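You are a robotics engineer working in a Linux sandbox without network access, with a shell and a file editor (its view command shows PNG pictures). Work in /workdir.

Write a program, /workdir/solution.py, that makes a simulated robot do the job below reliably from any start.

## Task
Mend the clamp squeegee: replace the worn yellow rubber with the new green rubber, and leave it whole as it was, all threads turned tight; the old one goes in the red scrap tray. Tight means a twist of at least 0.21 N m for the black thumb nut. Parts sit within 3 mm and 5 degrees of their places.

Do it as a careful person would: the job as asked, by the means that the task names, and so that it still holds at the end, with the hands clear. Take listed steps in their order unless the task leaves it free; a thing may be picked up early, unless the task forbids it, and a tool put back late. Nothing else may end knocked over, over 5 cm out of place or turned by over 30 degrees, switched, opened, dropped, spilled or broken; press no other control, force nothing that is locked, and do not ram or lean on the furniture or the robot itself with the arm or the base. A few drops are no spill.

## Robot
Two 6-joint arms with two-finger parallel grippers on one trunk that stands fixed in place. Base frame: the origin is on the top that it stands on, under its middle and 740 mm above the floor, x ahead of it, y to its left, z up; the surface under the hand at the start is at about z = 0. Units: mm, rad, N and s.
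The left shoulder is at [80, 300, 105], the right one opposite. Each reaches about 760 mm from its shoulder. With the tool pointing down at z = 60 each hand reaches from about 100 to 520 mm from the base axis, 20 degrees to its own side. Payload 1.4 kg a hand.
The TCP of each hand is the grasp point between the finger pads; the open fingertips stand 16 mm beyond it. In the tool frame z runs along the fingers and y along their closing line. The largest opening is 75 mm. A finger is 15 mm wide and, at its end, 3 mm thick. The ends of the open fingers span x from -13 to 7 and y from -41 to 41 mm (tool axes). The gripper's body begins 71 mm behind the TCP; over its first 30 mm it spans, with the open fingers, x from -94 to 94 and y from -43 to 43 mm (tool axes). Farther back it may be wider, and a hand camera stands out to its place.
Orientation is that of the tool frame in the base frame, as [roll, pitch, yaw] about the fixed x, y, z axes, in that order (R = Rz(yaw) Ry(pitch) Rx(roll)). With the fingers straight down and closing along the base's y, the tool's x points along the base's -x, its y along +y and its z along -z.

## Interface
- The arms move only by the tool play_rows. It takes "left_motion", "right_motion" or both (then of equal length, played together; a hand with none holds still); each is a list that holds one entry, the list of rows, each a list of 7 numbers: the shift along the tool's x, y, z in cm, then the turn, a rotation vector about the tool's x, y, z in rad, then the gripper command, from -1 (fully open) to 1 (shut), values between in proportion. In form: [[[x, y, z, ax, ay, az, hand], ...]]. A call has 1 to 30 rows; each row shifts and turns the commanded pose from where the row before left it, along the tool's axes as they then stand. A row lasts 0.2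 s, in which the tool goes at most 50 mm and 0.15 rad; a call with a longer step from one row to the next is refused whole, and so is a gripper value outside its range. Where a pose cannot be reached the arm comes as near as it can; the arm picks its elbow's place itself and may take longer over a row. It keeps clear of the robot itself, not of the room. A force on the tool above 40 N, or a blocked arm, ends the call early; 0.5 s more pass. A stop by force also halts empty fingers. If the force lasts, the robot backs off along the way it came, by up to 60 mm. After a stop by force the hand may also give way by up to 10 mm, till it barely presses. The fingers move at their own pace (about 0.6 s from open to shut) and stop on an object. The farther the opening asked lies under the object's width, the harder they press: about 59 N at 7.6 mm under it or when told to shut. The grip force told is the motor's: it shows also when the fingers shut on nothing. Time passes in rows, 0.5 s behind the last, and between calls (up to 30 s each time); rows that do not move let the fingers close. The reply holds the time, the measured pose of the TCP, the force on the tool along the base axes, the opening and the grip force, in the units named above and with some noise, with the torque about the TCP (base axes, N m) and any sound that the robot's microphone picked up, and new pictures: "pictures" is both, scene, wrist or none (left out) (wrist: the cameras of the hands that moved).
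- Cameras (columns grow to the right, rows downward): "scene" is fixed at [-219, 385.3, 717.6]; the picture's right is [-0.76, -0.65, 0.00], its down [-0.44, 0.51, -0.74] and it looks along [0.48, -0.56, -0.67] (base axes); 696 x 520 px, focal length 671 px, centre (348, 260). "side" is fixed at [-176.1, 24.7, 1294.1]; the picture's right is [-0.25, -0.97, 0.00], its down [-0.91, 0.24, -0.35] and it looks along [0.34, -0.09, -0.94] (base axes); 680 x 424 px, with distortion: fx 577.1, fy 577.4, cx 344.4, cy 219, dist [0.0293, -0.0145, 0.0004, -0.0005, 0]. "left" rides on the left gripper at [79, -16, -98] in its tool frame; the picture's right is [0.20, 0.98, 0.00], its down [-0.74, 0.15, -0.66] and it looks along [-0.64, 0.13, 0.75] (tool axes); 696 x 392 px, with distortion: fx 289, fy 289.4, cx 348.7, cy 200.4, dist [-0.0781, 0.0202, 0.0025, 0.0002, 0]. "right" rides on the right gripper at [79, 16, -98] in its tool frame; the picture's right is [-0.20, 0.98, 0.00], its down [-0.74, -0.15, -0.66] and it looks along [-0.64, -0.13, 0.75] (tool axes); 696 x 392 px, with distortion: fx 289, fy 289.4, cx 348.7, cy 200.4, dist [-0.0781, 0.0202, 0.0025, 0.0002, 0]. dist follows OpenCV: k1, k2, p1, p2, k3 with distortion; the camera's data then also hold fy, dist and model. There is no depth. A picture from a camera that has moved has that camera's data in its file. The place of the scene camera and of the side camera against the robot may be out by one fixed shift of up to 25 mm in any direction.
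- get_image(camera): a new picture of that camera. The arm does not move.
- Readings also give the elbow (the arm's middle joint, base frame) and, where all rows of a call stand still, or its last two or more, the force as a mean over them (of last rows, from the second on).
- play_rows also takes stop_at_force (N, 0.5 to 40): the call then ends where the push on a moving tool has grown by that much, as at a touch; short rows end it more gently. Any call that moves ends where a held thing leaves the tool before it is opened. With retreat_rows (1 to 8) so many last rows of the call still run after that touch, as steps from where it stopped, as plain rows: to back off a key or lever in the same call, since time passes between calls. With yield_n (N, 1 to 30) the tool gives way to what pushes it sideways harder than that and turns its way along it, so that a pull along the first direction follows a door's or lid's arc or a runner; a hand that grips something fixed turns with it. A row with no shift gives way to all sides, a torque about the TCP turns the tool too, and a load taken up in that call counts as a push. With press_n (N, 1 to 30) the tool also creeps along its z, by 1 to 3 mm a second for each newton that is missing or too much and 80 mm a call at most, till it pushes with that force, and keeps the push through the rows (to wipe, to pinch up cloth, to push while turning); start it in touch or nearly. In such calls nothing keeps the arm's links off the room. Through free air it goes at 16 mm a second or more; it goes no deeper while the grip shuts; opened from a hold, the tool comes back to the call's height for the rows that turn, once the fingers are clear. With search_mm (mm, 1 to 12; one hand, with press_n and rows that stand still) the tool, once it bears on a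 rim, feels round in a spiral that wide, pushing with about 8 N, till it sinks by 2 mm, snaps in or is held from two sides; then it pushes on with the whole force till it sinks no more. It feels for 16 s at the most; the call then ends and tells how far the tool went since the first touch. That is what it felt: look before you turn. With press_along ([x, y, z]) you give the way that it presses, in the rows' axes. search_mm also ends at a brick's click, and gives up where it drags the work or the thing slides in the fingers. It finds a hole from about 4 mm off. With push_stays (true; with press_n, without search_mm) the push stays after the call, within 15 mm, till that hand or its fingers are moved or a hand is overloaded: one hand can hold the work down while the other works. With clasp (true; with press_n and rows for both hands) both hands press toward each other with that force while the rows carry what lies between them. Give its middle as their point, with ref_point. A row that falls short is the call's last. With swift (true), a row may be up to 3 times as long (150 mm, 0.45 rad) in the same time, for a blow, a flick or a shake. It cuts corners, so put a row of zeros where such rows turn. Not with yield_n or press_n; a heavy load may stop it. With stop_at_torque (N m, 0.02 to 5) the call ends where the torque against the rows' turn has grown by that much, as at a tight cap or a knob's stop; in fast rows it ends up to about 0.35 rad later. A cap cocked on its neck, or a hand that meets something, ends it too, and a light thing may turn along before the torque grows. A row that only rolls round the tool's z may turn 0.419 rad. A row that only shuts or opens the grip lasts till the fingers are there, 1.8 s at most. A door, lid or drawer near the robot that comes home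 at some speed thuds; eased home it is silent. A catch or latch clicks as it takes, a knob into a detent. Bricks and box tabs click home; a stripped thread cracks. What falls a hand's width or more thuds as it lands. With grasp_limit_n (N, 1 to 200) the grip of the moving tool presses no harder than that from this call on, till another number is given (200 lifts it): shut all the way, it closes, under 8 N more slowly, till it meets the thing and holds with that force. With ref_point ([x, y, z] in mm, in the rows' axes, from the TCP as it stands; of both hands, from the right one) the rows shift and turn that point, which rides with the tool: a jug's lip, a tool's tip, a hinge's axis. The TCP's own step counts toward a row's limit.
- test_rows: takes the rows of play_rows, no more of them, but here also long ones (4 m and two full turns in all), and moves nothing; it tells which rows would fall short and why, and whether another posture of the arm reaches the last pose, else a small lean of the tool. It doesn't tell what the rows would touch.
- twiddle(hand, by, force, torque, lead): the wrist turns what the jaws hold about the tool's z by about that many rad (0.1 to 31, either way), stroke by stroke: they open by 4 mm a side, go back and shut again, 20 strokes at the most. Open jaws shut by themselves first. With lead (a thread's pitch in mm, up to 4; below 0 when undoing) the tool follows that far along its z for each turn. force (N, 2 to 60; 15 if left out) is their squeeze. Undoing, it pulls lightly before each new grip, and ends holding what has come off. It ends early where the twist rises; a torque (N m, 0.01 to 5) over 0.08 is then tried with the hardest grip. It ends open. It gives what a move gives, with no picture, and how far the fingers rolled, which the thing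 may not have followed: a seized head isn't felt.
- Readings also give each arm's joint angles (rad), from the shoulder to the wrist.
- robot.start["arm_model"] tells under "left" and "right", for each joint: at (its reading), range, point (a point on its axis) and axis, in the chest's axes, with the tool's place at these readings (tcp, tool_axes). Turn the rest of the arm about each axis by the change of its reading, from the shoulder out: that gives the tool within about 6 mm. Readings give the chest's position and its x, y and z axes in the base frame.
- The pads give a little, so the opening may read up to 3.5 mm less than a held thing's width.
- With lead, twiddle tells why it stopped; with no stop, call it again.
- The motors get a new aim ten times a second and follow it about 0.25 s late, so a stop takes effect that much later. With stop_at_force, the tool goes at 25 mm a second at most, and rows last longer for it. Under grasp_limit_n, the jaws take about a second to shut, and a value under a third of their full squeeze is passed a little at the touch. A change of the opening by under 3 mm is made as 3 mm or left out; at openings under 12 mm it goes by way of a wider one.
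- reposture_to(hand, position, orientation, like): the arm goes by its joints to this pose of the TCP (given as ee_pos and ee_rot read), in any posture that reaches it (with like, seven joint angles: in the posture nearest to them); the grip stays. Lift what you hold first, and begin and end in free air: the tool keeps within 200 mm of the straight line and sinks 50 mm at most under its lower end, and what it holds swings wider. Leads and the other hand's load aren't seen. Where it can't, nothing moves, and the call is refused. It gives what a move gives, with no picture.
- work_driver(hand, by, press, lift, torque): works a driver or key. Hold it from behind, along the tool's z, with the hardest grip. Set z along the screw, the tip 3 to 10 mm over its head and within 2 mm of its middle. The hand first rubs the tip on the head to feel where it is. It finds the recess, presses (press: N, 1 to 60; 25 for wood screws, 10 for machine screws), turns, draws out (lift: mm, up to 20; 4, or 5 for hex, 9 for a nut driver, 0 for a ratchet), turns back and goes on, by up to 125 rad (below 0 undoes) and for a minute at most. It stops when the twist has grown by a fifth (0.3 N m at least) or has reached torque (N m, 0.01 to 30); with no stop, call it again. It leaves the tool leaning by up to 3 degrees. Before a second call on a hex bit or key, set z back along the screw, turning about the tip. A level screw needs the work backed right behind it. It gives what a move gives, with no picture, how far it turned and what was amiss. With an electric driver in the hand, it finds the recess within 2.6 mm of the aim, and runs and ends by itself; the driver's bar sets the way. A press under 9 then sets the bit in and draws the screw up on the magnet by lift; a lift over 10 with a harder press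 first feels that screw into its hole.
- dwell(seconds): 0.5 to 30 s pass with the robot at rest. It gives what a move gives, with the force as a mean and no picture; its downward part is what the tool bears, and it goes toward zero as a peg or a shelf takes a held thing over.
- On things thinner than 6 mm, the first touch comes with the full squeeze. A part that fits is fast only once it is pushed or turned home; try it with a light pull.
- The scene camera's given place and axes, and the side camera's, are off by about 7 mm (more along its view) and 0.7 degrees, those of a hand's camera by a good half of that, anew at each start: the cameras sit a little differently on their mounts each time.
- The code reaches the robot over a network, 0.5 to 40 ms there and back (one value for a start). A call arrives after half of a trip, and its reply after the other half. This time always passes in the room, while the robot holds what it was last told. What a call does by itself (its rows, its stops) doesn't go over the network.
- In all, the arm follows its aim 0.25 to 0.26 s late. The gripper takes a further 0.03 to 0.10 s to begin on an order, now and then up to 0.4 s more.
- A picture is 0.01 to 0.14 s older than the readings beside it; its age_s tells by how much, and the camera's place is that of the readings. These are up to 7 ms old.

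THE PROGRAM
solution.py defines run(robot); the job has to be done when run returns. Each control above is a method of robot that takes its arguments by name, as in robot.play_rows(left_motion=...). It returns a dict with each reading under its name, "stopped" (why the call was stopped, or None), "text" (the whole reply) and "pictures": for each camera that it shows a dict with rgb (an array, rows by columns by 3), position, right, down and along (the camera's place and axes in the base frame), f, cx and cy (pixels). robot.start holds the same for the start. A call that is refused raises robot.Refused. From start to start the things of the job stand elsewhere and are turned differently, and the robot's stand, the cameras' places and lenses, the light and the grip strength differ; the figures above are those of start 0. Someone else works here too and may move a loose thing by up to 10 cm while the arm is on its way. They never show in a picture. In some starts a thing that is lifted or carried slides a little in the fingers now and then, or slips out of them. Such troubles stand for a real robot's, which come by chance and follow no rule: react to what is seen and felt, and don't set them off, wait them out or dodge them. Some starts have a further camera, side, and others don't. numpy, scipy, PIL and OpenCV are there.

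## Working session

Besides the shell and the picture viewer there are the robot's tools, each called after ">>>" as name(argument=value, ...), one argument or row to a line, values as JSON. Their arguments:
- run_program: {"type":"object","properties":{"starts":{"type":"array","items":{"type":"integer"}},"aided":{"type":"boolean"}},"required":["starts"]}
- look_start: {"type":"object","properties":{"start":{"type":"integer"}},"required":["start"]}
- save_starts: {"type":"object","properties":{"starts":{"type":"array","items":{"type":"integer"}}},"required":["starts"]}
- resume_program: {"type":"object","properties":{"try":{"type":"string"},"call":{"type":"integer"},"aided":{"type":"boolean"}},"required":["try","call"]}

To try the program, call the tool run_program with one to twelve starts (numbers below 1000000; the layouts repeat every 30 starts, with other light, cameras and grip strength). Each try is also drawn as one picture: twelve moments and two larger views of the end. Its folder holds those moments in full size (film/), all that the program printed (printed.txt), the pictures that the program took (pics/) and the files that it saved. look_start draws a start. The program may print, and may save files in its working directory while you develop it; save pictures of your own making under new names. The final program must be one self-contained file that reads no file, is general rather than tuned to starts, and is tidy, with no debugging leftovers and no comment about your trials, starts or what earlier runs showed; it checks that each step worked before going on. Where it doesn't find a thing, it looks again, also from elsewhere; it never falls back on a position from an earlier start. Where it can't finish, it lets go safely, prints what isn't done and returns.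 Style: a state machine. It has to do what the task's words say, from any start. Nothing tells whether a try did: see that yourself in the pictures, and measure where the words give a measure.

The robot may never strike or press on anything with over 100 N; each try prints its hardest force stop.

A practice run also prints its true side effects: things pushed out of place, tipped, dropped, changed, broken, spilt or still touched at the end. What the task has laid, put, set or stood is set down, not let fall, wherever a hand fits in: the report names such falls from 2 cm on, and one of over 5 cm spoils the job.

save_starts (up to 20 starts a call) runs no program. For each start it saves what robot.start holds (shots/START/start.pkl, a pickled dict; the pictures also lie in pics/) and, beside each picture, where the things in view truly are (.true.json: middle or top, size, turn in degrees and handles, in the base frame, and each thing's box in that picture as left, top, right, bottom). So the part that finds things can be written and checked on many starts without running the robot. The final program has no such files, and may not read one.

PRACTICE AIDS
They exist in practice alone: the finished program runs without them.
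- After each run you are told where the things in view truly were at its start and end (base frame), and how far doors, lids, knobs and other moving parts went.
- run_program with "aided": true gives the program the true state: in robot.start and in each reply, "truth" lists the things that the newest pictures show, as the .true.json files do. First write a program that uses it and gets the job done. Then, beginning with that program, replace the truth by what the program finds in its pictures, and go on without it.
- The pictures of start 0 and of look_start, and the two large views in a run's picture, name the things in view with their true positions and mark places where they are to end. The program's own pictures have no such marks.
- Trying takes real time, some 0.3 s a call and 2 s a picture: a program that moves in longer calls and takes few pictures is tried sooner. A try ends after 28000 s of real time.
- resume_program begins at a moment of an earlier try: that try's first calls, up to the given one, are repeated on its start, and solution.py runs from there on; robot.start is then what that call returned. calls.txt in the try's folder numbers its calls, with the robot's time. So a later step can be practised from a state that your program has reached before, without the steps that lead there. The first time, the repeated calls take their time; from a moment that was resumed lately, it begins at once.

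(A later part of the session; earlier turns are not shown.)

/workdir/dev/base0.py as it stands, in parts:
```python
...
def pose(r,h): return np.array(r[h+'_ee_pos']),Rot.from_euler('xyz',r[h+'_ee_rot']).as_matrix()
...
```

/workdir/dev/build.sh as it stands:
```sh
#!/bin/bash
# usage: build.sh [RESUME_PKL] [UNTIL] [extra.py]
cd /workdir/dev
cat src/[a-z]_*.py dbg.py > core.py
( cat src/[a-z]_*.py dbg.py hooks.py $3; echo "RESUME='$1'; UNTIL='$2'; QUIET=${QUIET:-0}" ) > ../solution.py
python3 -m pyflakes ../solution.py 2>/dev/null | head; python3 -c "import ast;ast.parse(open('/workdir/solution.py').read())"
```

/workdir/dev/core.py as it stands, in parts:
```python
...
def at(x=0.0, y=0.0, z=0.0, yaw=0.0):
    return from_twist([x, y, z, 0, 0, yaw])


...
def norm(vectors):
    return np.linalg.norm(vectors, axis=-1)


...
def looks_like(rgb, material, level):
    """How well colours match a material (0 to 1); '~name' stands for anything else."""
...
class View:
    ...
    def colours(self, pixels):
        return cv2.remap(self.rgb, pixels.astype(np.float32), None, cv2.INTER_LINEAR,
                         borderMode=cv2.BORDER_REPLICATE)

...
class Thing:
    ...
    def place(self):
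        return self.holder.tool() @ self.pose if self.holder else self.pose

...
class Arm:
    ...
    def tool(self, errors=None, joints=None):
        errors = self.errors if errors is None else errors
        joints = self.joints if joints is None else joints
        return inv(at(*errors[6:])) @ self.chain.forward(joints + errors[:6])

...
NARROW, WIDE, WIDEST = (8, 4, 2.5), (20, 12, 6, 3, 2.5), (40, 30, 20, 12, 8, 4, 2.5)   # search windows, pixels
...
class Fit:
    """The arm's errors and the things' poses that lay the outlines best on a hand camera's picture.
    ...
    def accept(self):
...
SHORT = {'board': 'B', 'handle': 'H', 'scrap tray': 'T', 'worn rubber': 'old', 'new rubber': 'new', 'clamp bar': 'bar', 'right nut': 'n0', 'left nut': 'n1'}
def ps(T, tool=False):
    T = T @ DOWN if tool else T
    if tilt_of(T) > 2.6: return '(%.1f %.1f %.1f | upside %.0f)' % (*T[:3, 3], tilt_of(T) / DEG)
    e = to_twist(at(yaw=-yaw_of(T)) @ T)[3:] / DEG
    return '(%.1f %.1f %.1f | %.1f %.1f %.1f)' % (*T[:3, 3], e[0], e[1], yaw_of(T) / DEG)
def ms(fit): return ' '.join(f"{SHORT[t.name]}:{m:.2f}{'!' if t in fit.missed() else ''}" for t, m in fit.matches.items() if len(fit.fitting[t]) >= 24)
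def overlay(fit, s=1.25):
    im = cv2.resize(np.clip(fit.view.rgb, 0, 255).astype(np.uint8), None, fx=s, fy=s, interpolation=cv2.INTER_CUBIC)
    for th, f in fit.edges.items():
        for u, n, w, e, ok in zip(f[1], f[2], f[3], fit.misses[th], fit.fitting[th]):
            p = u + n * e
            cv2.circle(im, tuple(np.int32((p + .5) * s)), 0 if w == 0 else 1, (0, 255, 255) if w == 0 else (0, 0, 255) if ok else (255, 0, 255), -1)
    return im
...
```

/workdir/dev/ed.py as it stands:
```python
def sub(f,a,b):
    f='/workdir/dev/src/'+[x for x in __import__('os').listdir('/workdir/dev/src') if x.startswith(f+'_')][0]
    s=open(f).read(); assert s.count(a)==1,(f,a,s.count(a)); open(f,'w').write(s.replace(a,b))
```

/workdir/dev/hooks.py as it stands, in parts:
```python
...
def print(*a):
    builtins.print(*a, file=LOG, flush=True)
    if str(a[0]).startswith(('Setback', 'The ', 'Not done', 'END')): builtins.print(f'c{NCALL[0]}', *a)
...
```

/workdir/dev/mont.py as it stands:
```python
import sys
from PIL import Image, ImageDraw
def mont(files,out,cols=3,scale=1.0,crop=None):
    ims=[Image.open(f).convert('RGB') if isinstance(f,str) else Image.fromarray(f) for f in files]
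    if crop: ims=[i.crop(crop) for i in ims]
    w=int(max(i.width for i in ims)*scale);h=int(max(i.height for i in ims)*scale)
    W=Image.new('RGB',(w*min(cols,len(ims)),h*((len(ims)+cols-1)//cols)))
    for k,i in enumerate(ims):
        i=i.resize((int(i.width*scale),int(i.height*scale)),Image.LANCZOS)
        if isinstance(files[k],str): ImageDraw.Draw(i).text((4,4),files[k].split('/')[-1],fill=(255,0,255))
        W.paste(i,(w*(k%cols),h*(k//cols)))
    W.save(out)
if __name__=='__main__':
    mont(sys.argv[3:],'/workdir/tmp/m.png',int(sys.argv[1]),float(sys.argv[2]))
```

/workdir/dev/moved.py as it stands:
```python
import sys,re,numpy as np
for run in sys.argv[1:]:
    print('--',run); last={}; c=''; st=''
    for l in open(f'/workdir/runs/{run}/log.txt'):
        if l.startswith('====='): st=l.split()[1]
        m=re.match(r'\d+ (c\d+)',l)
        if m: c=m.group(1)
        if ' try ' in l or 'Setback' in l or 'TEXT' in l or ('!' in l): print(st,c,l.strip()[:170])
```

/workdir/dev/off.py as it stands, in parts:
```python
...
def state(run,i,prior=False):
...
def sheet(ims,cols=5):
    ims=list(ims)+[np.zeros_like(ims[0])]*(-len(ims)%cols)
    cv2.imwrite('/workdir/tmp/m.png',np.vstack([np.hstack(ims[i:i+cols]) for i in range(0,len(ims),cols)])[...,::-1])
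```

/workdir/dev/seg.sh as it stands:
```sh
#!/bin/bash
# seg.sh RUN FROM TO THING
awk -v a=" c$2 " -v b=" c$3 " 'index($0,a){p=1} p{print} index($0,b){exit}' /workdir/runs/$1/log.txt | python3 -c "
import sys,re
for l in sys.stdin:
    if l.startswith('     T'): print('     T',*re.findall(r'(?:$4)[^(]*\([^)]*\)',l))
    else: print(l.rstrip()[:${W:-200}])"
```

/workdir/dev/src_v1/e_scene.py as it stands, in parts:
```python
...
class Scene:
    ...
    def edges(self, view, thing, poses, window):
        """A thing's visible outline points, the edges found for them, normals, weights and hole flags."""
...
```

View /workdir/tmp/m.png

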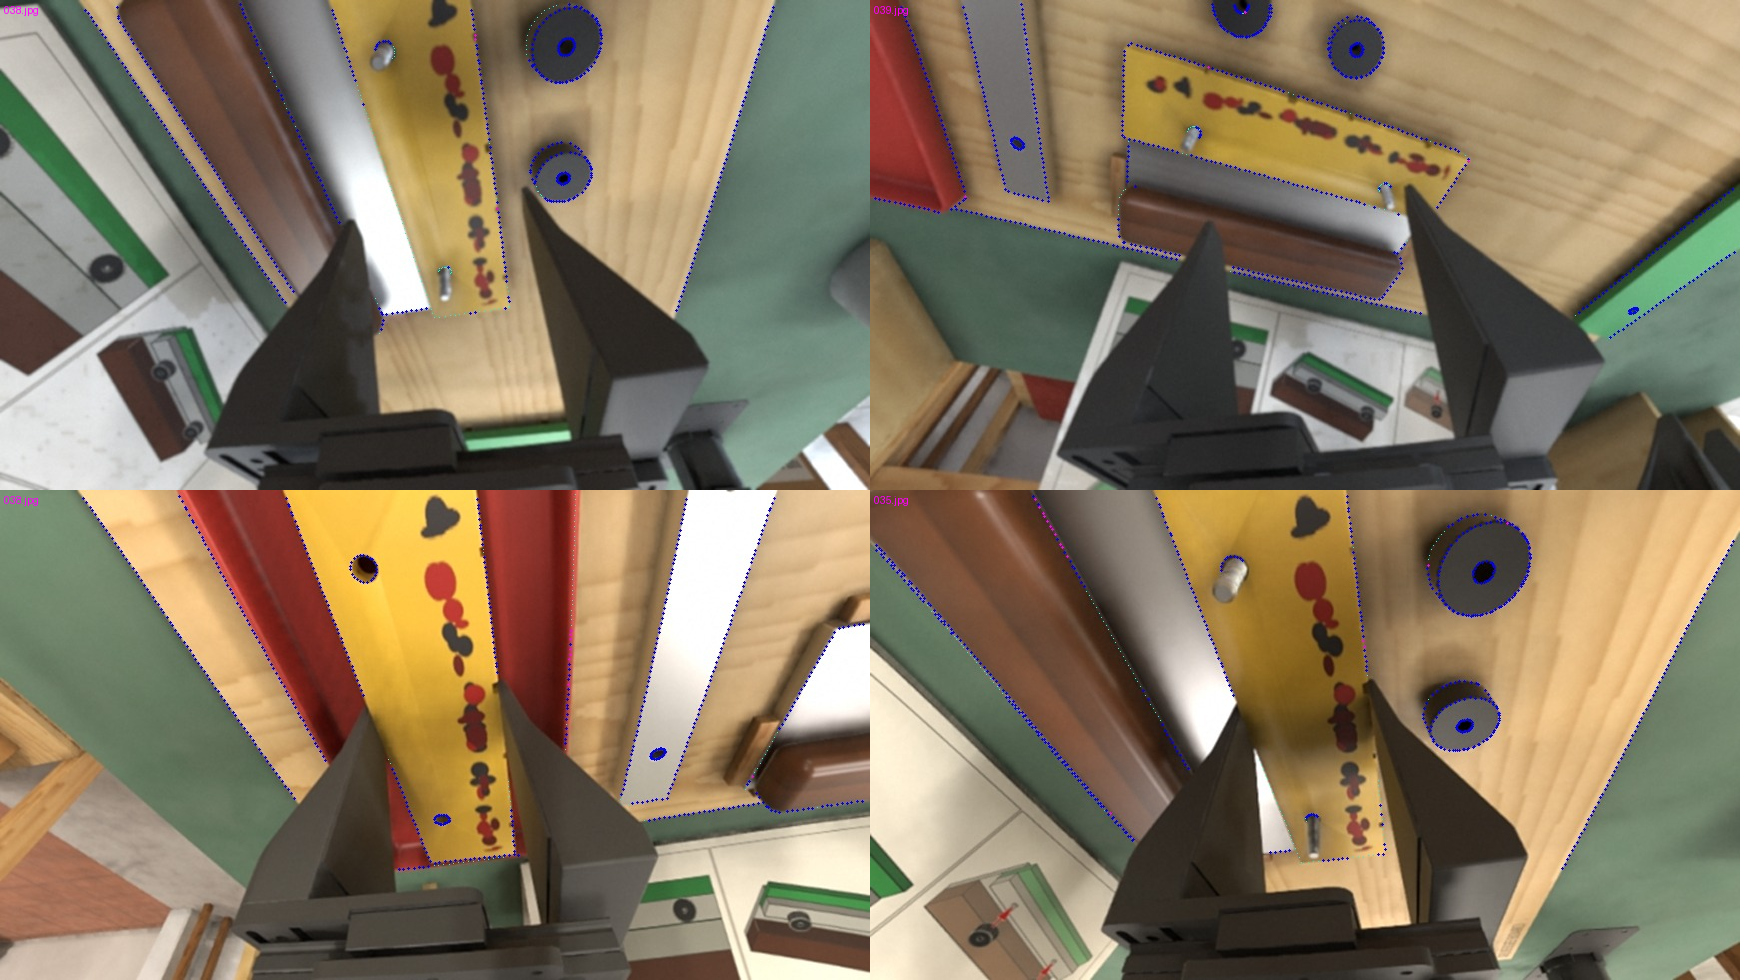

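```bash
cd /workdir/dev; cat > t_col.py <<'E'
from off import *
import glob,sys
from multiprocessing import Pool
def feat(rgb):
    g=rgb[...,1]+4; return np.stack([np.log((rgb[...,0]+4)/g),np.log((rgb[...,2]+4)/g),g/160],-1)
def one(run):
    out={}
    for f in sorted(glob.glob(f'/workdir/runs/{run}/fit/*.pkl'))[::2]:
        i=int(f[-7:-4]); J,A,v=state(run,i)
        if run=='020_start17' and i>40: break
        fit=Fit(J,A,v,(2.5,))
        for t in (J.old,J.new,J.tray,J.bar):
            e=fit.edges[t]
            if len(e.points)<24 or fit.fitting[t].mean()<.35: continue
            u=e.pixels+e.normals*fit.misses[t][:,None]; k=e.kinds=='side'
            a=feat(v.colours((u-2*e.normals)[None])[0]); b=feat(v.colours((u+2*e.normals)[None])[0])
            out.setdefault(t.name,[]).append(np.c_[a,b,fit.fitting[t]][k])
    return {k:np.vstack(x) for k,x in out.items()}
runs=[r.split('/')[-1] for r in sorted(glob.glob('/workdir/runs/020_*'))]+['018_start5','018_start6','018_start7','018_start13','015_start2','015_start4']
R=Pool(4).map(one,runs); pickle.dump(dict(zip(runs,R)),open('/workdir/tmp/col.pkl','wb'))
E
nproc; export OMP_NUM_THREADS=1 OPENBLAS_NUM_THREADS=1; time python3 t_col.py; python3 -c "import matplotlib; print(matplotlib.__version__)"
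```

```text
2
real	0m48.915s
user	1m26.442s
sys	0m1.417s
Traceback (most recent call last):
  File "<string>", line 1, in <module>
    import matplotlib; print(matplotlib.__version__)
    ^^^^^^^^^^^^^^^^^
ModuleNotFoundError: No module named 'matplotlib'
```

```bash
cd /workdir/dev; cat > t_col2.py <<'E'
import pickle,numpy as np,cv2
D=pickle.load(open('/workdir/tmp/col.pkl','rb'))
def plot(x,y,ok,xr,yr,title):
    im=np.full((440,440,3),255,np.uint8)
    X=lambda v:np.int32(20+400*(v-xr[0])/(xr[1]-xr[0])); Y=lambda v:np.int32(420-400*(v-yr[0])/(yr[1]-yr[0]))
    for t in np.arange(-4,4,.2):
        if xr[0]<=t<=xr[1]: cv2.line(im,(X(t),20),(X(t),420),(220,)*3); cv2.putText(im,'%.1f'%t,(X(t)-10,434),0,.3,(0,0,0))
        if yr[0]<=t<=yr[1]: cv2.line(im,(20,Y(t)),(420,Y(t)),(220,)*3); cv2.putText(im,'%.1f'%t,(0,Y(t)),0,.3,(0,0,0))
    for m,c in ((ok,(200,120,0)),(~ok,(0,0,255))):
        im[np.clip(Y(y[m]),0,439),np.clip(X(x[m]),0,439)]=c
    cv2.putText(im,title,(30,14),0,.45,(0,0,0)); return im
rows=[]
for n,f in (('worn rubber',lambda a:-a[:,1]),('scrap tray',lambda a:a[:,0]),('new rubber',lambda a:-a[:,0]-a[:,1])):
    a=np.vstack([d[n] for d in D.values() if n in d]); ok=a[:,6]>0
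    rows.append(np.hstack([plot(a[:,0],a[:,1],ok,(-1.4,1.6),(-2,.4),n+' inner r,b'),plot(a[:,3],a[:,4],ok,(-1.4,1.6),(-2,.4),'outer r,b'),plot(f(a),f(a[:,3:]),ok,(-.2,2),(-.8,1.4),'s_in vs s_out')]))
cv2.imwrite('/workdir/tmp/m.png',np.vstack(rows))
E
python3 t_col2.py
```

```text
(no output)
```

View /workdir/tmp/m.png

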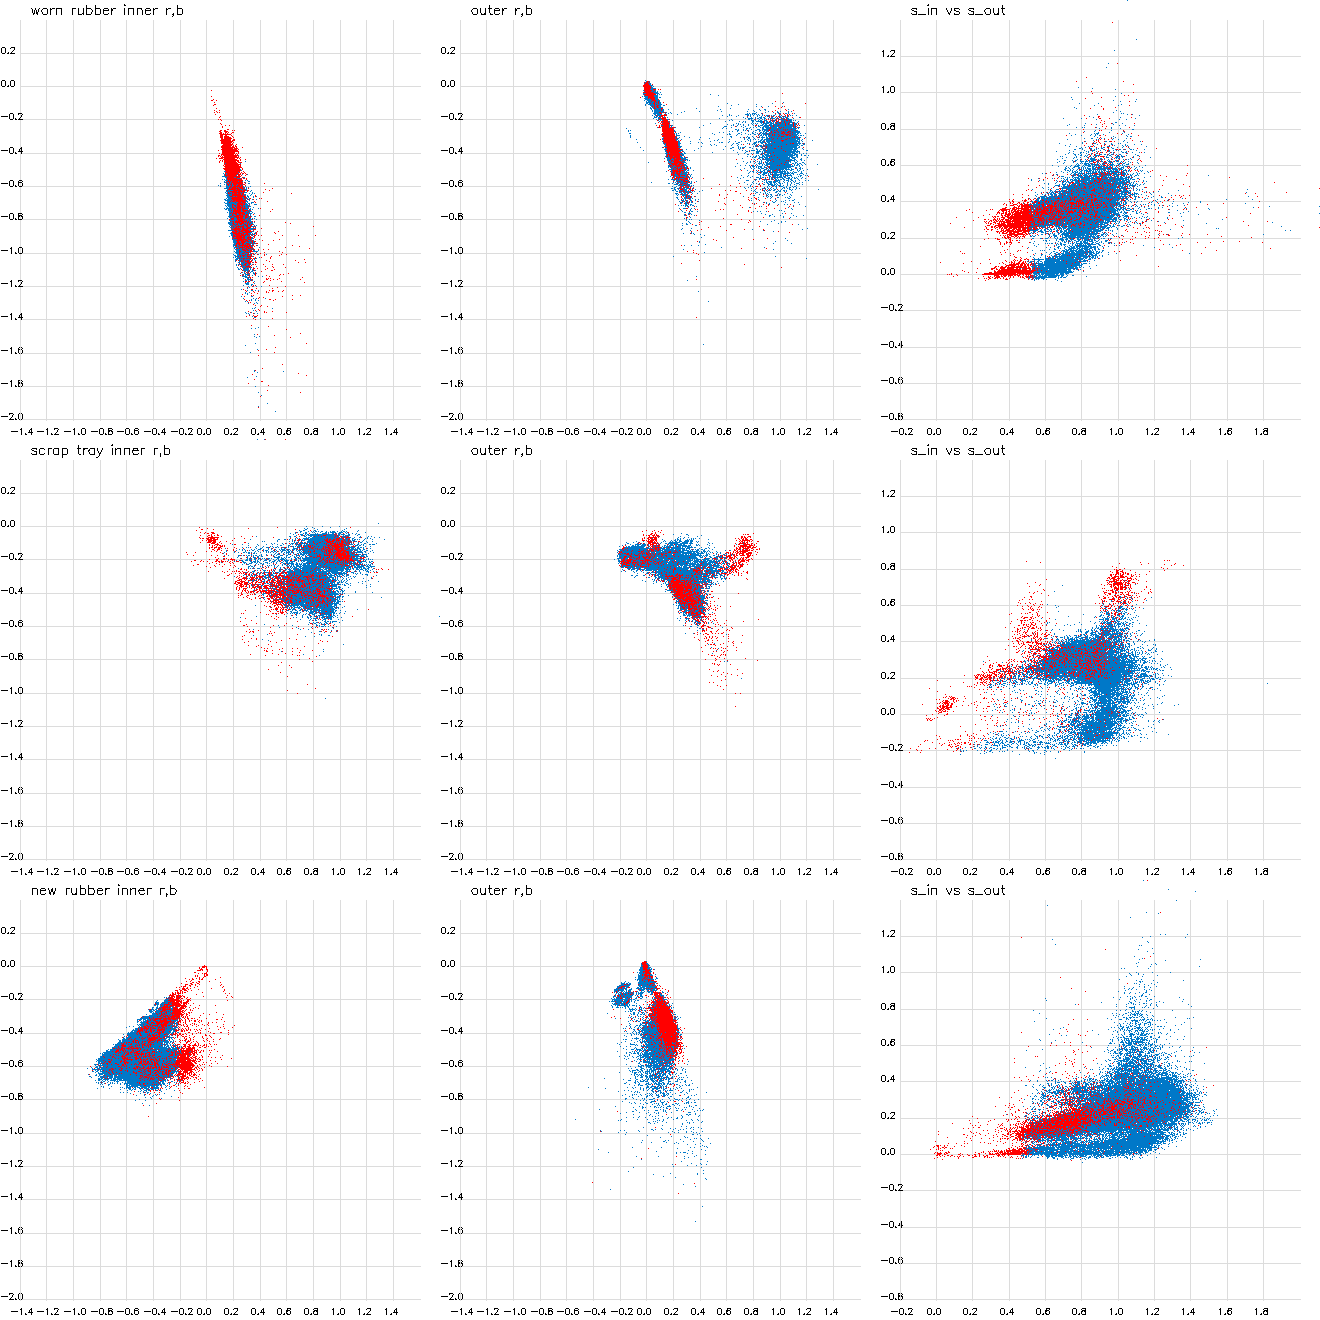

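```bash
cd /workdir; W=230 dev/seg.sh 020_start17 156 175 worn; cat runs/020_start17/printed.txt | head -3; python3 dev/mont.py 2 1 runs/020_start17/fit/04[0-5].jpg
```

```text
339 c156 r fetch/pick (-9.9 -6.0 33.4 | 0.2 -0.4 89.8) d (-0.3 -0.1 0.0 | 0.1 -0.2 -0.2) F [-0.1 -0.1 -0. ] Mz 0.03 w 48.3 18.3
  #41 (-9.9 -6.0 33.3 | 0.2 -0.4 89.9) B:0.99 H:1.00 old:0.74 n0:0.98 n1:1.00 s1 load(-0.1 -1.3 17.3 | -0.1 0.1 -0.1) in(-0.2 -0.4 0.4 | -0.4 -0.1 0.1) H(-0.2 -1.0 0.0 | 0.0 -0.0 -0.2)
     T worn(-10 -0 22 y0 t0)
342 c157 r carry/lift (-10.0 -5.1 68.1 | 0.3 -0.3 90.0) d (0.6 0.1 -2.1 | 0.3 -0.0 -0.1) F [-0.1 -0.4 -1.2] Mz -0.02 w 48.2 17.7
  #42 (-9.4 -5.3 68.0 | 0.2 -0.3 89.8) B:1.00 H:0.98 old:0.74 n0:1.00 n1:1.00 s3 load(0.6 -0.4 51.3 | 0.2 0.0 0.1) in(0.1 -0.1 -0.2 | -0.0 -0.2 0.2) H(-0.1 -1.1 0.0 | 0.0 -0.0 -0.1)
     T worn(-10 -0 56 y0 t0)
  #43 RISES [-1.12 -1.26] B:1.00 H:0.98 old:0.73 n0:1.00 n1:1.00
345 c158 r scrap_old/carry (-10.7 -39.6 73.8 | -0.0 -0.5 77.8) d (13.2 232.4 25.2 | -0.0 -0.3 77.9) F [-0.6  0.5  0.1] Mz 0.01 w 32.6 0.0 STOP stopped in row 5 (right hand): the held thing left the tool; the commanded pose is now 
Setback (lay the worn rubber in the scrap tray): the right arm stopped in row 5 (right hand): the held thing left the tool; the commanded pose is now the measured one
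===== RECOVER call 158
346 c159 r empty_hand/open_and_rise (-10.7 -39.5 73.7 | -0.0 -0.5 77.8) d (0.1 0.0 -0.1 | -0.0 0.0 0.0) F [-0.5 -0.2  0.1] Mz 0.02 w 48.6 0.0
349 c160 r empty_hand/open_and_rise (-11.1 -39.8 79.4 | 0.0 -0.5 78.0) d (-0.3 0.3 -0.6 | 0.0 -0.0 0.3) F [ 0.2 -0.9 -0.4] Mz 0.02 w 48.6 0.0
===== SCRAP_OLD call 160
352 c161 r find/travel (-19.3 -37.3 123.8 | -0.3 0.4 31.8) d (0.3 -0.7 -1.2 | -0.3 0.4 -0.5) F [ 0.4  0.  -0.9] Mz 0.01 w 74.6 0.0
  #44 (-20.5 -35.6 124.2 | -0.4 0.3 32.1) B:0.99 H:0.60 T:1.00 old:0.03! new:1.00 bar:0.97 n0:0.96 n1:1.00 s12
     T worn(-17 -12 36 y-3 t56)
358 c162 r find/travel (-45.9 0.9 125.7 | 0.1 -0.2 28.5) d (-0.4 1.2 0.7 | 0.1 -0.2 -0.2) F [-0.7 -1.1  0.3] Mz 0.01 w 74.6 0.1
  #45 (-45.4 -0.5 125.6 | -0.1 -0.1 28.2) B:0.95 H:0.54 T:1.00 old:0.02! new:0.99 bar:0.97 n0:1.00 n1:1.00 s5
     T worn(-17 -12 36 y-3 t56)
365 c163 r find/travel (-120.0 -60.0 141.0 | -0.1 -0.5 91.7) d (-0.0 0.0 1.0 | -0.1 -0.5 0.1) F [0.5 1.1 0.4] Mz 0.03 w 74.6 0.0
  #46 (-120.5 -60.8 141.3 | 0.0 -0.4 91.6) B:0.99 H:0.70 old:0.04! new:0.40 bar:1.00 n0:1.00 n1:1.00 s2
     T worn(-17 -12 36 y-3 t56)
371 c164 r find/travel (-107.6 60.6 135.8 | -0.1 0.3 56.7) d (1.8 -1.7 0.8 | -0.1 0.3 -0.6) F [-1.2 -1.2 -0.9] Mz -0.02 w 74.6 0.1
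  #47 (-108.5 61.4 134.9 | -0.2 0.4 57.0) B:0.99 H:0.48 old:0.03! new:0.86 n0:1.00 n1:1.00 s3
     T worn(-17 -12 36 y-3 t56)
378 c165 r find/travel (-72.4 -188.4 128.6 | 0.1 0.4 0.1) d (-2.4 1.6 -1.4 | 0.1 0.4 0.1) F [-0.2  0.  -0.4] Mz -0.03 w 74.6 0.1
  #48 (-72.1 -187.1 128.8 | 0.5 -0.2 0.1) B:1.00 H:0.47 T:0.94 old:0.05! bar:1.00 n0:1.00 n1:1.00 s10
     T worn(-17 -12 36 y-3 t56)
385 c166 r withdraw/travel (106.9 -163.1 123.5 | 0.3 2.0 3.7) d (1.3 1.7 3.0 | -0.1 -0.5 0.0) F [-0.2 -0.4 -0.6] Mz -0.01 w 74.6 0.1
388 c167 l find/travel (-78.0 213.6 121.9 | 0.2 0.5 -63.7) d (-4.6 -1.0 -3.1 | 0.2 0.5 -0.6) F [-0.3  1.3 -1. ] Mz 0.03 w 75.0 0.0
  #49 (-77.7 213.5 122.1 | -0.0 0.5 -63.5) B:0.84 H:0.56 old:0.00! new:0.76 s3
     T worn(-17 -12 36 y-3 t56)
394 c168 l find/travel (-61.3 239.2 125.0 | -0.2 -0.5 -11.5) d (-1.1 -1.1 -0.0 | -0.2 -0.5 -0.0) F [ 1.4 -1.   0. ] Mz -0.01 w 75.0 0.1
  #50 (-62.5 240.0 125.9 | -0.3 -0.4 -11.9) B:0.99 H:0.53 old:0.00! new:0.79 n1:1.00 s13
     T worn(-17 -12 36 y-3 t56)
400 c169 l find/travel (-39.8 308.9 122.3 | 0.3 -0.0 -68.9) d (1.1 -0.2 2.3 | 0.3 -0.0 -0.2) F [ 0.5 -0.7  0.7] Mz 0.0 w 75.0 0.0
  #51 (-40.0 308.6 122.2 | 0.3 -0.2 -69.0) B:0.98 H:0.62 old:0.00 new:0.99 s11
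     T worn(-17 -12 36 y-3 t56)
406 c170 l withdraw/travel (80.3 428.4 112.0 | -2.1 0.5 -0.1) d (0.6 0.9 -0.9 | 0.2 -0.1 0.1) F [-1.5 -0.2 -0.3] Mz -0.03 w 75.0 0.0
408 c171 r find/travel (-19.3 -275.5 125.7 | -0.3 -0.3 -23.7) d (2.0 -2.8 0.7 | -0.3 -0.3 0.2) F [0.2 0.5 0.9] Mz -0.03 w 74.6 0.0
  #52 (-18.5 -274.7 125.3 | 0.1 -0.3 -23.7) B:0.99 H:0.61 T:0.91 bar:0.98 s5
     T worn(-17 -12 36 y-3 t56)
413 c172 r pick/travel (-9.0 -39.3 80.8 | 0.1 -0.5 77.8) d (0.8 -1.6 0.8 | 0.3 -0.1 -0.2) F [-0.8 -1.  -0.3] Mz -0.03 w 64.5 0.0
  #53 (-7.3 -42.5 81.3 | -0.2 0.1 77.5) B:0.98 H:0.81 old:0.07! n0:1.00 n1:1.00 s11
     T worn(-17 -12 36 y-3 t56)
Setback (lay the worn rubber in the scrap tray): the worn rubber is not where it was
===== RECOVER call 172
417 c173 r empty_hand/open_and_rise (-8.9 -43.2 80.4 | -0.1 0.1 77.6) d (-1.1 1.4 -0.9 | 0.1 -0.0 0.1) F [ 0.   0.2 -1.1] Mz 0.0 w 64.5 0.0
===== SCRAP_OLD call 173
419 c174 r find/travel (-18.3 -34.9 127.3 | 0.3 -0.2 32.4) d (2.5 0.7 2.3 | 0.3 -0.2 0.2) F [ 0.   0.4 -1.1] Mz 0.0 w 75.0 0.0
  #54 (-18.7 -32.9 126.6 | 0.0 -0.3 32.8) B:0.98 H:0.62 T:0.97 old:0.06! new:1.00 bar:0.97 n0:0.83 n1:1.00 s17
     T worn(-17 -12 36 y-3 t56)
425 c175 r find/travel (-45.4 -0.9 127.2 | 0.0 0.4 28.7) d (-0.8 -0.6 2.2 | 0.0 0.4 0.1) F [-1.1 -1.1 -1.3] Mz 0.0 w 75.0 0.0
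c158 Setback (lay the worn rubber in the scrap tray): the right arm stopped in row 5 (right hand): the held thing left the tool; the commanded pose is now the measured one
c172 Setback (lay the worn rubber in the scrap tray): the worn rubber is not where it was
c185 Setback (lay the worn rubber in the scrap tray): the worn rubber is not where it was
```

View /workdir/tmp/m.png

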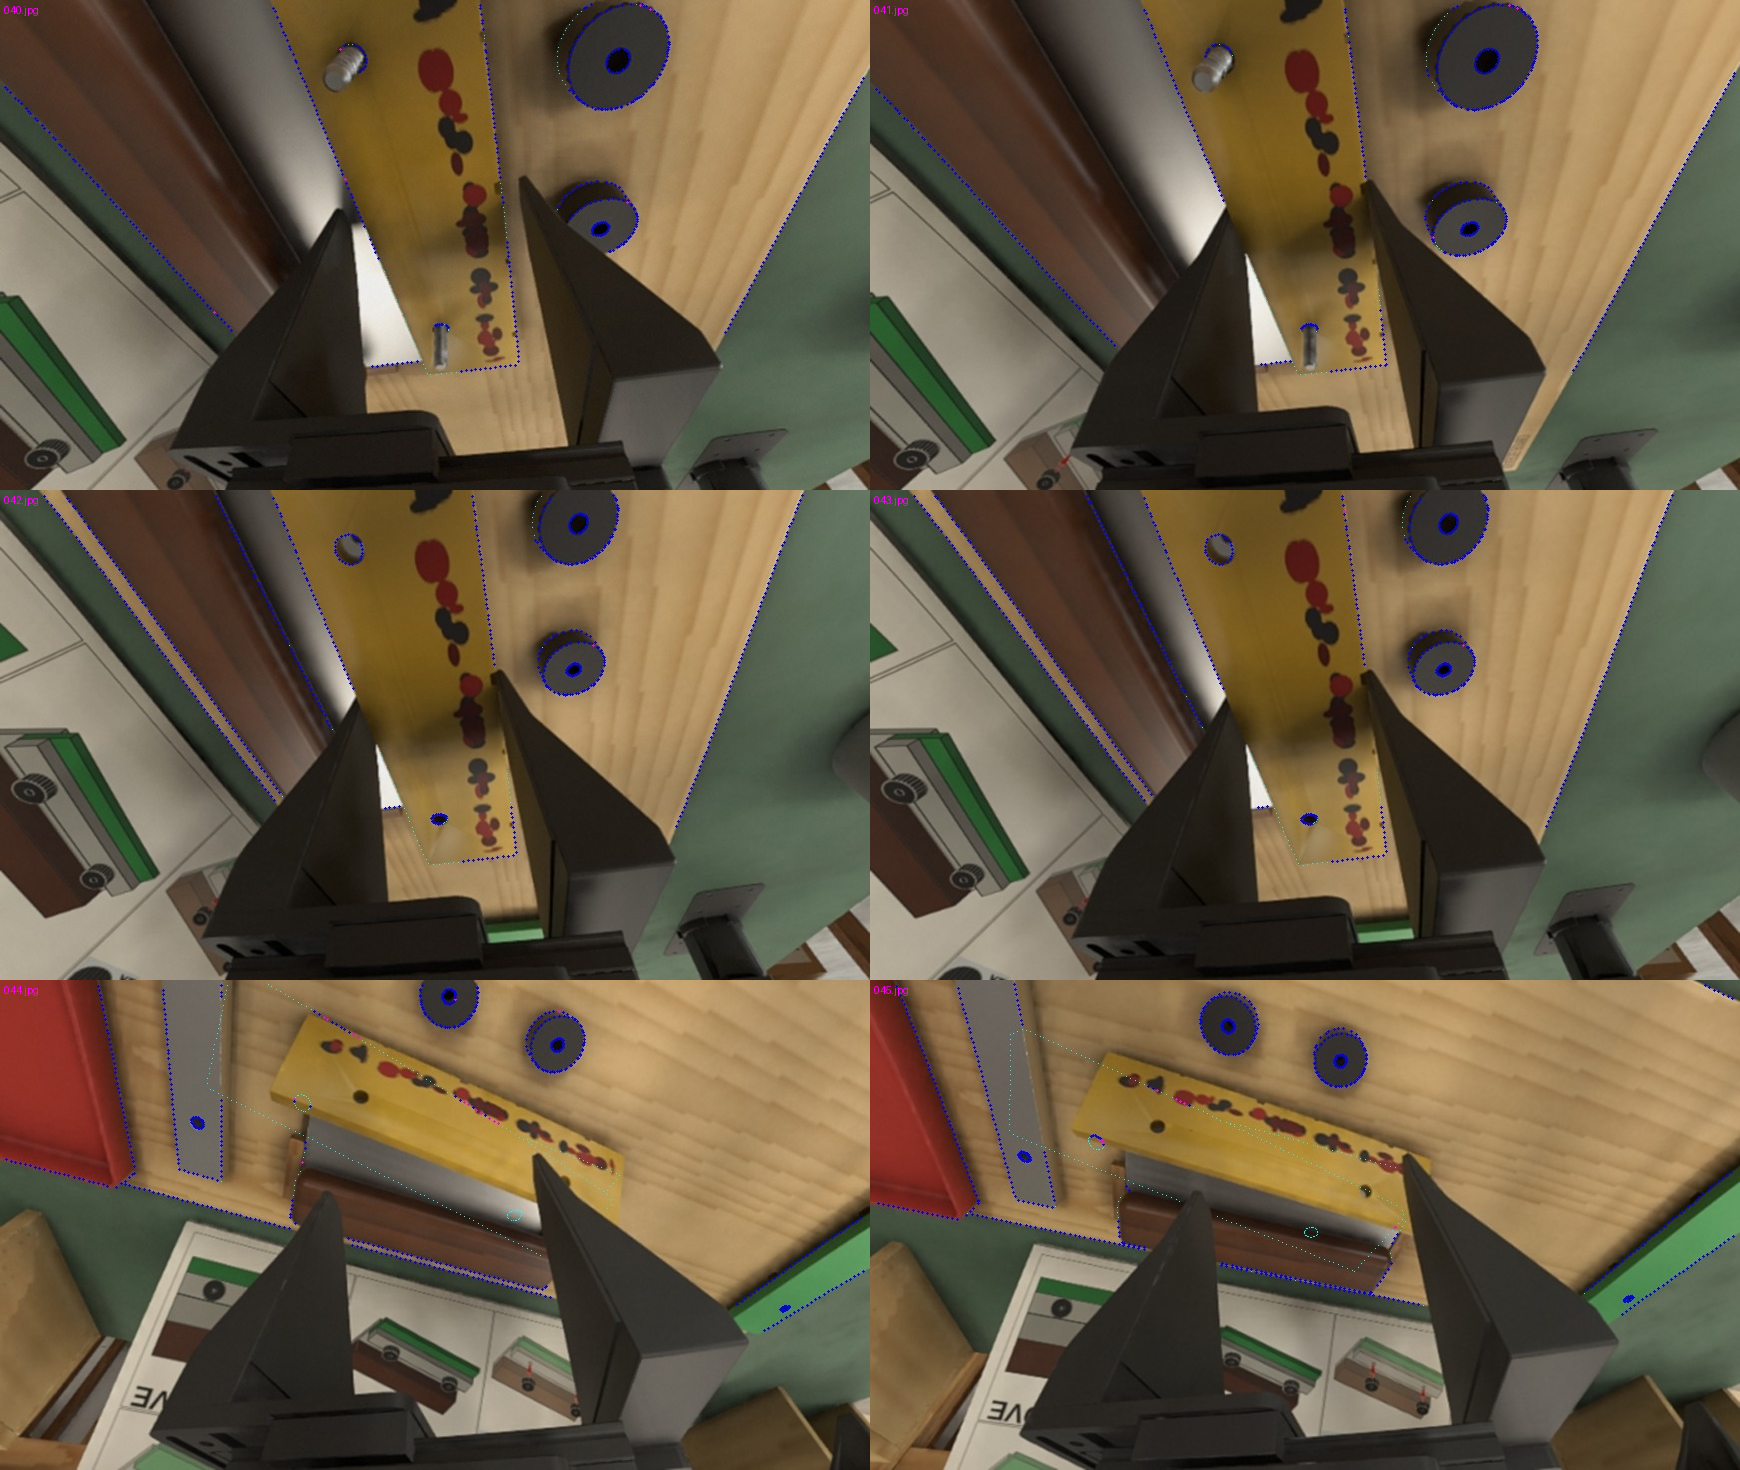

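```bash
cd /workdir; W=150 dev/seg.sh 020_start41 207 214 clam | cut -c1-150; echo; W=150 dev/seg.sh 020_start14 173 180 new; echo;  W=150 dev/seg.sh 020_start16 155 161 worn; grep -h "TEXT" runs/020_*/log.txt | sort | uniq -c; python3 dev/moved.py 020_start{40,42,30,31,15,18,41,14,16} | cut -c1-140 | grep -v Setback
```

```text
496 c207 r pick/align (-24.1 -164.7 26.3 | 0.1 -0.0 -0.5) d (-0.1 0.1 -0.2 | 0.1 -0.0 -0.2) F [-0.4 -0.4 -0.3] Mz -0.02 w 43.4 0.1
  #89 (-24.1 -164.0 26.4 | 0.1 -0.1 -0.4) B:0.52 H:1.00 T:0.70 old:1.00 new:0.83 bar:0.95 n0:1.00 s1
     T clam(-19 -164 15 y-90 t0)
498 c208 r pick_to_fit/pick (-24.4 -164.4 26.6 | 0.1 0.0 -0.5) d (-0.3 -0.4 -0.0 | 0.1 0.1 -0.2) F [ 0.1  0.4 -0.5] Mz -0.02 w 27.4 57.8
  #90 (-24.6 -164.4 26.6 | 0.1 0.1 -0.4) B:0.53 H:0.90 T:0.70 old:1.00 new:0.82 bar:0.95 n0:1.00 s2 load(-19.2 -164.4 9.6 | -0.1 -0.0 -90.4) in(-0.0 0
     T clam(-19 -164 15 y-90 t0)
499 c209 r carry/lift (-23.6 -164.1 31.4 | -0.0 0.0 -0.2) d (0.7 -0.1 -2.7 | -0.0 0.0 -0.0) F [-0.1  0.1 -1.6] Mz -0.02 w 27.4 58.3
  #91 (-23.2 -164.3 30.9 | 0.1 0.0 -0.4) B:0.97 H:0.78 T:0.70 old:1.00 new:0.86 bar:0.96 n0:1.00 s6 load(-17.9 -164.1 14.1 | -0.2 0.3 -90.4) in(-0.2 0
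     T clam(-17 -164 19 y-90 t0)
501 c210 r thread_strip/carry (-26.9 -140.7 66.9 | -0.0 -0.4 17.0) d (-99.3 -18.3 15.3 | -0.1 -0.1 -73.0) F [ 0.8 -0.9 -0.8] Mz -0.03 w 0.0 39.1 STOP 
Setback (put the clamp bar back): the right arm stopped in row 5 (right hand): the held thing left the tool; the commanded pose is now the measured on
===== RECOVER call 210
502 c211 r empty_hand/open_and_rise (-26.7 -140.9 66.4 | -0.0 -0.4 17.0) d (0.1 -0.3 -0.5 | -0.0 0.0 -0.1) F [-0.1  0.1 -0.2] Mz -0.01 w 40.0 0.1
505 c212 r empty_hand/open_and_rise (-27.5 -141.8 79.2 | 0.0 0.0 17.1) d (-1.0 -0.6 -0.8 | 0.0 0.4 0.1) F [-0.5  0.1  0.4] Mz -0.02 w 40.0 0.1
===== FIT_BAR call 212
506 c213 r find/travel (-21.4 -139.8 124.8 | 0.0 -0.2 10.1) d (0.1 -0.9 -0.2 | 0.0 -0.2 -0.1) F [ 1.  -0.7  0.8] Mz 0.05 w 75.0 0.1
  #92 (-23.0 -139.5 125.8 | -0.0 -0.1 10.3) B:1.00 H:0.82 T:0.93 old:0.98 new:0.85 bar:0.04! n0:1.00 n1:1.00 s9
     T clam(-21 -151 15 y-82 t0)
  #93 try bar:0.98 (-21.4 -151.4 11.1 | -0.5 -0.3 -81.7)
508 c214 r pick/travel (-23.1 -153.3 80.9 | -0.4 -0.1 8.1) d (3.0 -1.8 0.9 | -0.1 -0.6 -0.1) F [0.6 0.3 0.8] Mz -0.04 w 43.0 0.0

396 c173 r pick/align (-109.8 140.8 25.6 | -0.1 -0.2 89.9) d (0.1 0.7 0.1 | -0.1 -0.2 -0.0) F [-0.2 -0.4  0.4] Mz 0.0 w 64.2 0.2
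  #58 (-109.6 140.5 25.4 | -0.0 -0.1 89.9) B:1.00 H:0.97 new:0.97 s1
     T new (-109 145 14 y0 t0)
398 c174 r pick_to_fit/pick (-108.7 140.6 25.2 | -0.0 -0.2 89.8) d (0.1 -0.6 -0.2 | -0.0 -0.2 -0.1) F [-0.3 -0.6  0. ] Mz 0.0 w 48.5 15.8
  #59 (-109.3 140.9 25.4 | -0.0 -0.2 89.9) B:0.98 H:0.99 new:0.90 s1 load(-99.0 145.9 9.0 | 0.1 -0.1 -0.1) in(0.2 -0.0 0.1 | -0.1 -0.1 0.0) H(-0.6 -0.
     T new (-109 145 14 y0 t0)
400 c175 r carry/lift (-110.2 141.7 31.3 | 0.1 -0.1 90.0) d (0.9 0.3 -2.5 | 0.1 -0.1 -0.0) F [ 0.   0.2 -1.3] Mz 0.03 w 48.5 15.5
  #60 (-109.4 141.2 30.7 | 0.1 -0.1 89.9) B:1.00 H:0.96 new:0.89 s2 load(-99.2 146.2 14.3 | -0.0 0.1 -0.1) in(0.2 0.0 0.1 | -0.1 -0.1 0.0) H(-0.5 -0.4
     T new (-109 145 19 y0 t0)
404 c176 r thread_strip/carry (-69.0 4.8 51.1 | -0.3 -0.2 90.3) d (45.5 13.2 0.6 | -0.3 -0.1 0.1) F [ 1.1  0.9 -0.8] Mz -0.03 w 33.5 0.1 STOP stopped 
Setback (put the new rubber on the studs): the right arm stopped in row 16 (right hand): the held thing left the tool; the commanded pose is now the m
===== RECOVER call 176
405 c177 r empty_hand/open_and_rise (-69.4 5.2 50.9 | -0.1 -0.3 90.3) d (0.4 0.4 -0.2 | 0.1 -0.1 -0.0) F [-0.3 -0.   0.2] Mz 0.01 w 49.5 0.0
408 c178 r empty_hand/open_and_rise (-70.3 5.3 78.8 | 0.1 -0.2 90.2) d (0.1 0.9 -1.2 | 0.3 0.1 -0.1) F [ 0.3 -0.7 -0.4] Mz 0.02 w 49.5 0.1
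===== FIT_NEW call 178
411 c179 r find/travel (-57.8 9.4 125.9 | -0.3 -0.0 41.4) d (0.4 -1.0 0.9 | -0.3 -0.0 -0.1) F [-0.5  0.5  0.2] Mz -0.02 w 75.0 0.1
  #61 (-58.9 11.8 128.0 | -0.1 -0.5 41.6) B:0.87 H:0.94 T:0.33 new:0.00! bar:0.97 s11
     T new (-88 31 26 y-3 t32)
416 c180 r find/travel (-44.6 -1.4 125.5 | -0.0 -0.1 28.4) d (-0.3 -1.5 0.5 | -0.0 -0.1 -0.2) F [-0.4 -0.9  0.5] Mz 0.04 w 75.0 0.1

336 c155 r pick/align (-10.6 -6.1 34.3 | -0.1 0.2 90.1) d (-0.1 0.1 0.8 | -0.1 0.2 0.1) F [-0.9 -0.8  0.1] Mz 0.01 w 64.5 0.0
  #43 (-10.1 -5.9 33.8 | -0.0 0.1 90.1) B:1.00 H:0.99 old:0.55 n0:0.98 n1:1.00 s4
     T worn(-11 -0 22 y0 t0)
338 c156 r fetch/pick (-9.7 -6.0 34.1 | -0.1 -0.1 90.0) d (-0.2 -0.4 0.6 | -0.2 -0.1 -0.1) F [-0.4 -0.3 -0.2] Mz 0.02 w 48.4 16.6
  #44 (-10.1 -6.1 34.1 | -0.0 -0.0 90.0) B:1.00 H:0.99 old:0.48 n0:0.98 n1:1.00 s2 load(-0.2 -1.4 17.3 | -0.4 0.0 -0.2) in(-0.1 -0.3 -0.3 | -0.4 0.1 -
     T worn(-11 -0 22 y0 t0)
344 c157 r carry/lift (-10.3 -5.0 56.7 | 0.1 0.0 90.2) d (0.9 -0.3 -14.8 | -0.0 -0.0 0.1) F [ 0.5  0.1 -0.3] Mz 0.01 w 39.7 0.0 STOP stopped in row 9 
Setback (lay the worn rubber in the scrap tray): the right arm stopped in row 9 (right hand): the held thing left the tool; the commanded pose is now 
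===== RECOVER call 157
345 c158 r empty_hand/open_and_rise (-10.1 -4.9 56.5 | 0.1 -0.1 90.1) d (0.2 -0.2 -0.2 | -0.0 -0.1 -0.1) F [0.3 0.3 0.1] Mz 0.02 w 55.8 0.0
348 c159 r empty_hand/open_and_rise (-10.1 -5.4 79.1 | 0.2 0.1 89.9) d (-0.5 0.0 -0.9 | 0.2 0.2 -0.2) F [0.6 0.7 0.9] Mz 0.01 w 55.8 0.1
===== SCRAP_OLD call 159
351 c160 r find/travel (-19.8 -1.2 126.2 | -0.1 -0.2 33.4) d (-0.3 -0.9 1.2 | -0.1 -0.2 -0.1) F [-1.9 -1.  -0.5] Mz 0.0 w 74.7 0.0
  #45 (-20.4 -0.2 126.5 | -0.2 -0.3 33.5) B:0.98 H:0.31 T:0.86 old:0.17 new:1.00 bar:0.97 n0:0.00 n1:1.00 s12
     T worn(-11 -0 22 y0 t0)
  #46 try old:0.85 (-0.8 -0.5 17.1 | -0.2 0.5 -0.0)
359 c161 r find/travel (-20.1 -273.1 123.7 | 0.2 0.1 -15.4) d (0.2 -0.9 -1.3 | 0.2 0.1 0.3) F [ 0.8  0.3 -0.7] Mz 0.01 w 74.7 0.1
-- 020_start40
REMOVE_BAR c149 #35 (-24.4 -166.3 27.0 | 0.2 -0.3 0.3) B:0.23! H:0.70 T:0.70 old:0.81 bar:0.97 n0:0.00 s2 load(-20.0 -166.0 10.0 | -0.3 0.0 
-- 020_start42
REMOVE_BAR c149 #35 (-23.6 -166.1 25.9 | 0.1 -0.1 0.5) B:0.25! H:0.83 T:0.70 old:0.99 bar:0.89 n0:0.00 s1 load(-19.6 -165.9 10.1 | -0.1 0.1 
FIT_BAR c192 #73 (-24.3 -165.9 26.5 | 0.0 0.0 0.7) B:0.26! H:0.67 T:0.70 old:1.00 new:0.87 bar:0.89 n0:0.00 s1 load(-19.6 -165.8 9.6 | -0.1 
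-- 020_start30
-- 020_start31
-- 020_start15
REMOVE_BAR c149 #36 (-23.3 -165.2 26.8 | 0.4 -0.8 -0.1) B:0.27! H:0.79 T:0.70 old:0.85 bar:0.98 n0:0.00 s1 load(-18.3 -164.8 10.9 | 0.2 0.3 
-- 020_start18
-- 020_start41
FIT_BAR c213 #92 (-23.0 -139.5 125.8 | -0.0 -0.1 10.3) B:1.00 H:0.82 T:0.93 old:0.98 new:0.85 bar:0.04! n0:1.00 n1:1.00 s9
FIT_BAR c213 #93 try bar:0.98 (-21.4 -151.4 11.1 | -0.5 -0.3 -81.7)
-- 020_start14
SCRAP_OLD c152 #40 try old:0.73 (-0.9 -0.4 47.6 | -0.2 -0.1 0.2)
FIT_NEW c179 #61 (-58.9 11.8 128.0 | -0.1 -0.5 41.6) B:0.87 H:0.94 T:0.33 new:0.00! bar:0.97 s11
FIT_NEW c180 #62 (-44.6 -2.0 125.9 | -0.1 -0.1 28.4) B:0.98 H:0.96 T:0.85 new:0.00! bar:0.97 s2
FIT_NEW c180 #63 try new:0.91 (-76.8 30.1 27.0 | 0.3 -31.9 -2.8)
-- 020_start16
SCRAP_OLD c160 #46 try old:0.85 (-0.8 -0.5 17.1 | -0.2 0.5 -0.0)
FIT_NEW c178 #63 (-105.6 141.9 46.1 | -1.1 0.1 -89.8) B:1.00 H:0.64 new:0.95 n0:0.00! n1:0.00! s9 load(-95.9 147.3 29.2 | 0.5 0.5 0.4) in(-2
FIT_NEW c178 #64 try n1:0.98 (-68.3 9.7 10.0 | -0.0 0.0 -91.9)
FIT_BAR c203 #86 (-23.8 -165.0 30.8 | 0.1 0.1 -0.6) B:0.25! H:0.83 T:0.70 old:1.00 new:0.82 bar:0.92 n0:0.00 s2 load(-18.5 -164.7 14.3 | -0.
```

```bash
cd /workdir/dev; cat > t_reg.py <<'E'
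# re-fit recorded looks from their priors; also negative tests (thing displaced)
from off import *
import glob,sys,re
from multiprocessing import Pool
def one(run):
    out=[]; L=open(f'/workdir/runs/{run}/log.txt').read()
    ids=[int(m) for m in re.findall(r'  #(\d+) \(',L)]
    if run in('020_start17','020_start39'): ids=[i for i in ids if i<=42]
    for i in ids:
        if not 28<i<92 or i%2: continue
        J,A,v=state(run,i,True); rec=pickle.load(open(f'/workdir/runs/{run}/fit/{i:03d}.pkl','rb'))
        fit=max((Fit(J,A,v,w) for w in (NARROW,WIDE)),key=Fit.merit); fit.accept()
        for t in (J.old,J.new,J.tray,J.bar):
            if len(fit.fitting[t])<60: continue
            neg=-1
            if t is not J.tray and i%6==0: neg=max(Fit(J,A,v,NARROW,(t,t.pose@d,(1,0,0,1))).matches[t] for d in (at(0,14),at(0,-14),at(14,0)))
            out.append((run,i,SHORT[t.name],rec['things'][t.name][2],fit.matches[t],norm((t.place()-rec['things'][t.name][0])[:3,3]),neg,norm((A.tool()-t.place())[:2,3])))
    return out
runs=[r.split('/')[-1] for r in sorted(glob.glob('/workdir/runs/020_*'))]
R=sum(Pool(2).map(one,runs),[]); pickle.dump(R,open('/workdir/tmp/reg.pkl','wb'))
for n in ('old','new','T','bar'):
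    r=[x for x in R if x[2]==n and x[7]<40]; a=np.array([x[3:] for x in r])
    print(n,len(r),'was',np.percentile(a[:,0],[0,5,25,50]),'now',np.percentile(a[:,1],[0,5,25,50]),'moved',np.percentile(a[:,2],[50,95,100]),'neg',np.percentile(a[a[:,3]>=0,3],[50,90,100]) if n!='T' else '')
    print('   ',[(x[0][4:],x[1],round(float(x[4]),2)) for x in sorted(r,key=lambda x:x[4])[:6]])
E
python3 - <<'E'
from ed import sub
sub('b','''        quality = (looks_like(inside, inner, self.level) * beyond
''','''        within = looks_like(inside, inner, self.level)
        if inner in ('yellow', 'green', 'red'):   # paled by a sheen, they still outdo the tint of what lies beyond
            tint = (inside + 4) / (outside + 4)
            within = np.maximum(within, 0.6 * looks_like(inside * tint / tint[..., 1:2], inner, self.level))
        quality = (within * beyond
''')
E
./build.sh; export OMP_NUM_THREADS=1 OPENBLAS_NUM_THREADS=1; time python3 t_reg.py
```

```text
old 60 was [0.27 0.52 0.68 0.78] now [0.55 0.65 0.79 0.9 ] moved [0.05 0.5  0.66] neg [0.21 0.27 0.39]
    [('start39', 38, 0.55), ('start30', 38, 0.62), ('start16', 50, 0.64), ('start30', 36, 0.65), ('start16', 44, 0.66), ('start31', 40, 0.68)]
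new 120 was [0.   0.83 0.91 0.94] now [0.   0.89 0.92 0.94] moved [0.03 0.48 0.67] neg [0.12 0.27 0.39]
    [('start14', 62, 0.0), ('start40', 62, 0.87), ('start15', 64, 0.89), ('start14', 72, 0.89), ('start41', 64, 0.89), ('start14', 60, 0.89)]
T 28 was [0.04 0.15 0.6  0.88] now [0.   0.14 0.6  0.87] moved [0.   0.01 0.02] neg 
    [('start33', 52, 0.0), ('start15', 48, 0.04), ('start33', 38, 0.35), ('start41', 56, 0.38), ('start30', 42, 0.44), ('start31', 42, 0.6)]
bar 93 was [0.76 0.82 0.87 0.92] now [0.76 0.82 0.87 0.93] moved [0.04 0.1  0.54] neg [0.24 0.43 0.57]
    [('start41', 38, 0.76), ('start41', 36, 0.77), ('start42', 34, 0.78), ('start31', 30, 0.81), ('start31', 84, 0.81), ('start18', 76, 0.82)]
real	1m17.108s
user	2m9.648s
sys	0m0.502s
```

```bash
cd /workdir/dev; python3 - <<'E'
from off import *
ims=[]
for run,i in [('020_start33',52),('020_start15',48),('020_start33',38),('020_start41',56)]:
    J,A,v=state(run,i,True); fit=max((Fit(J,A,v,w) for w in (NARROW,WIDE)),key=Fit.merit); ims.append(overlay(fit,1.3)); print(ms(fit), fit.fitting[J.tray].mean(), ps(A.tool(),1))
sheet(ims,2)
E
```

```text
B:1.00 H:0.76 T:0.00 old:0.92 bar:0.86 0.5958904109589042 (-24.6 -270.1 28.9 | -0.0 -0.2 0.2)
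B:1.00 H:0.68 T:0.04 old:0.91 bar:1.00 0.7083333333333334 (-24.5 -272.2 29.6 | -0.2 -0.1 -0.1)
B:0.99 H:0.81 T:0.36 old:0.91 bar:0.97 0.6518518518518519 (-25.4 -272.2 46.1 | 0.6 -0.4 -0.0)
B:0.99 H:0.76 T:0.44 old:0.93 bar:1.00 0.8226950354609929 (-22.2 -270.1 46.0 | 0.5 -0.6 0.0)
```

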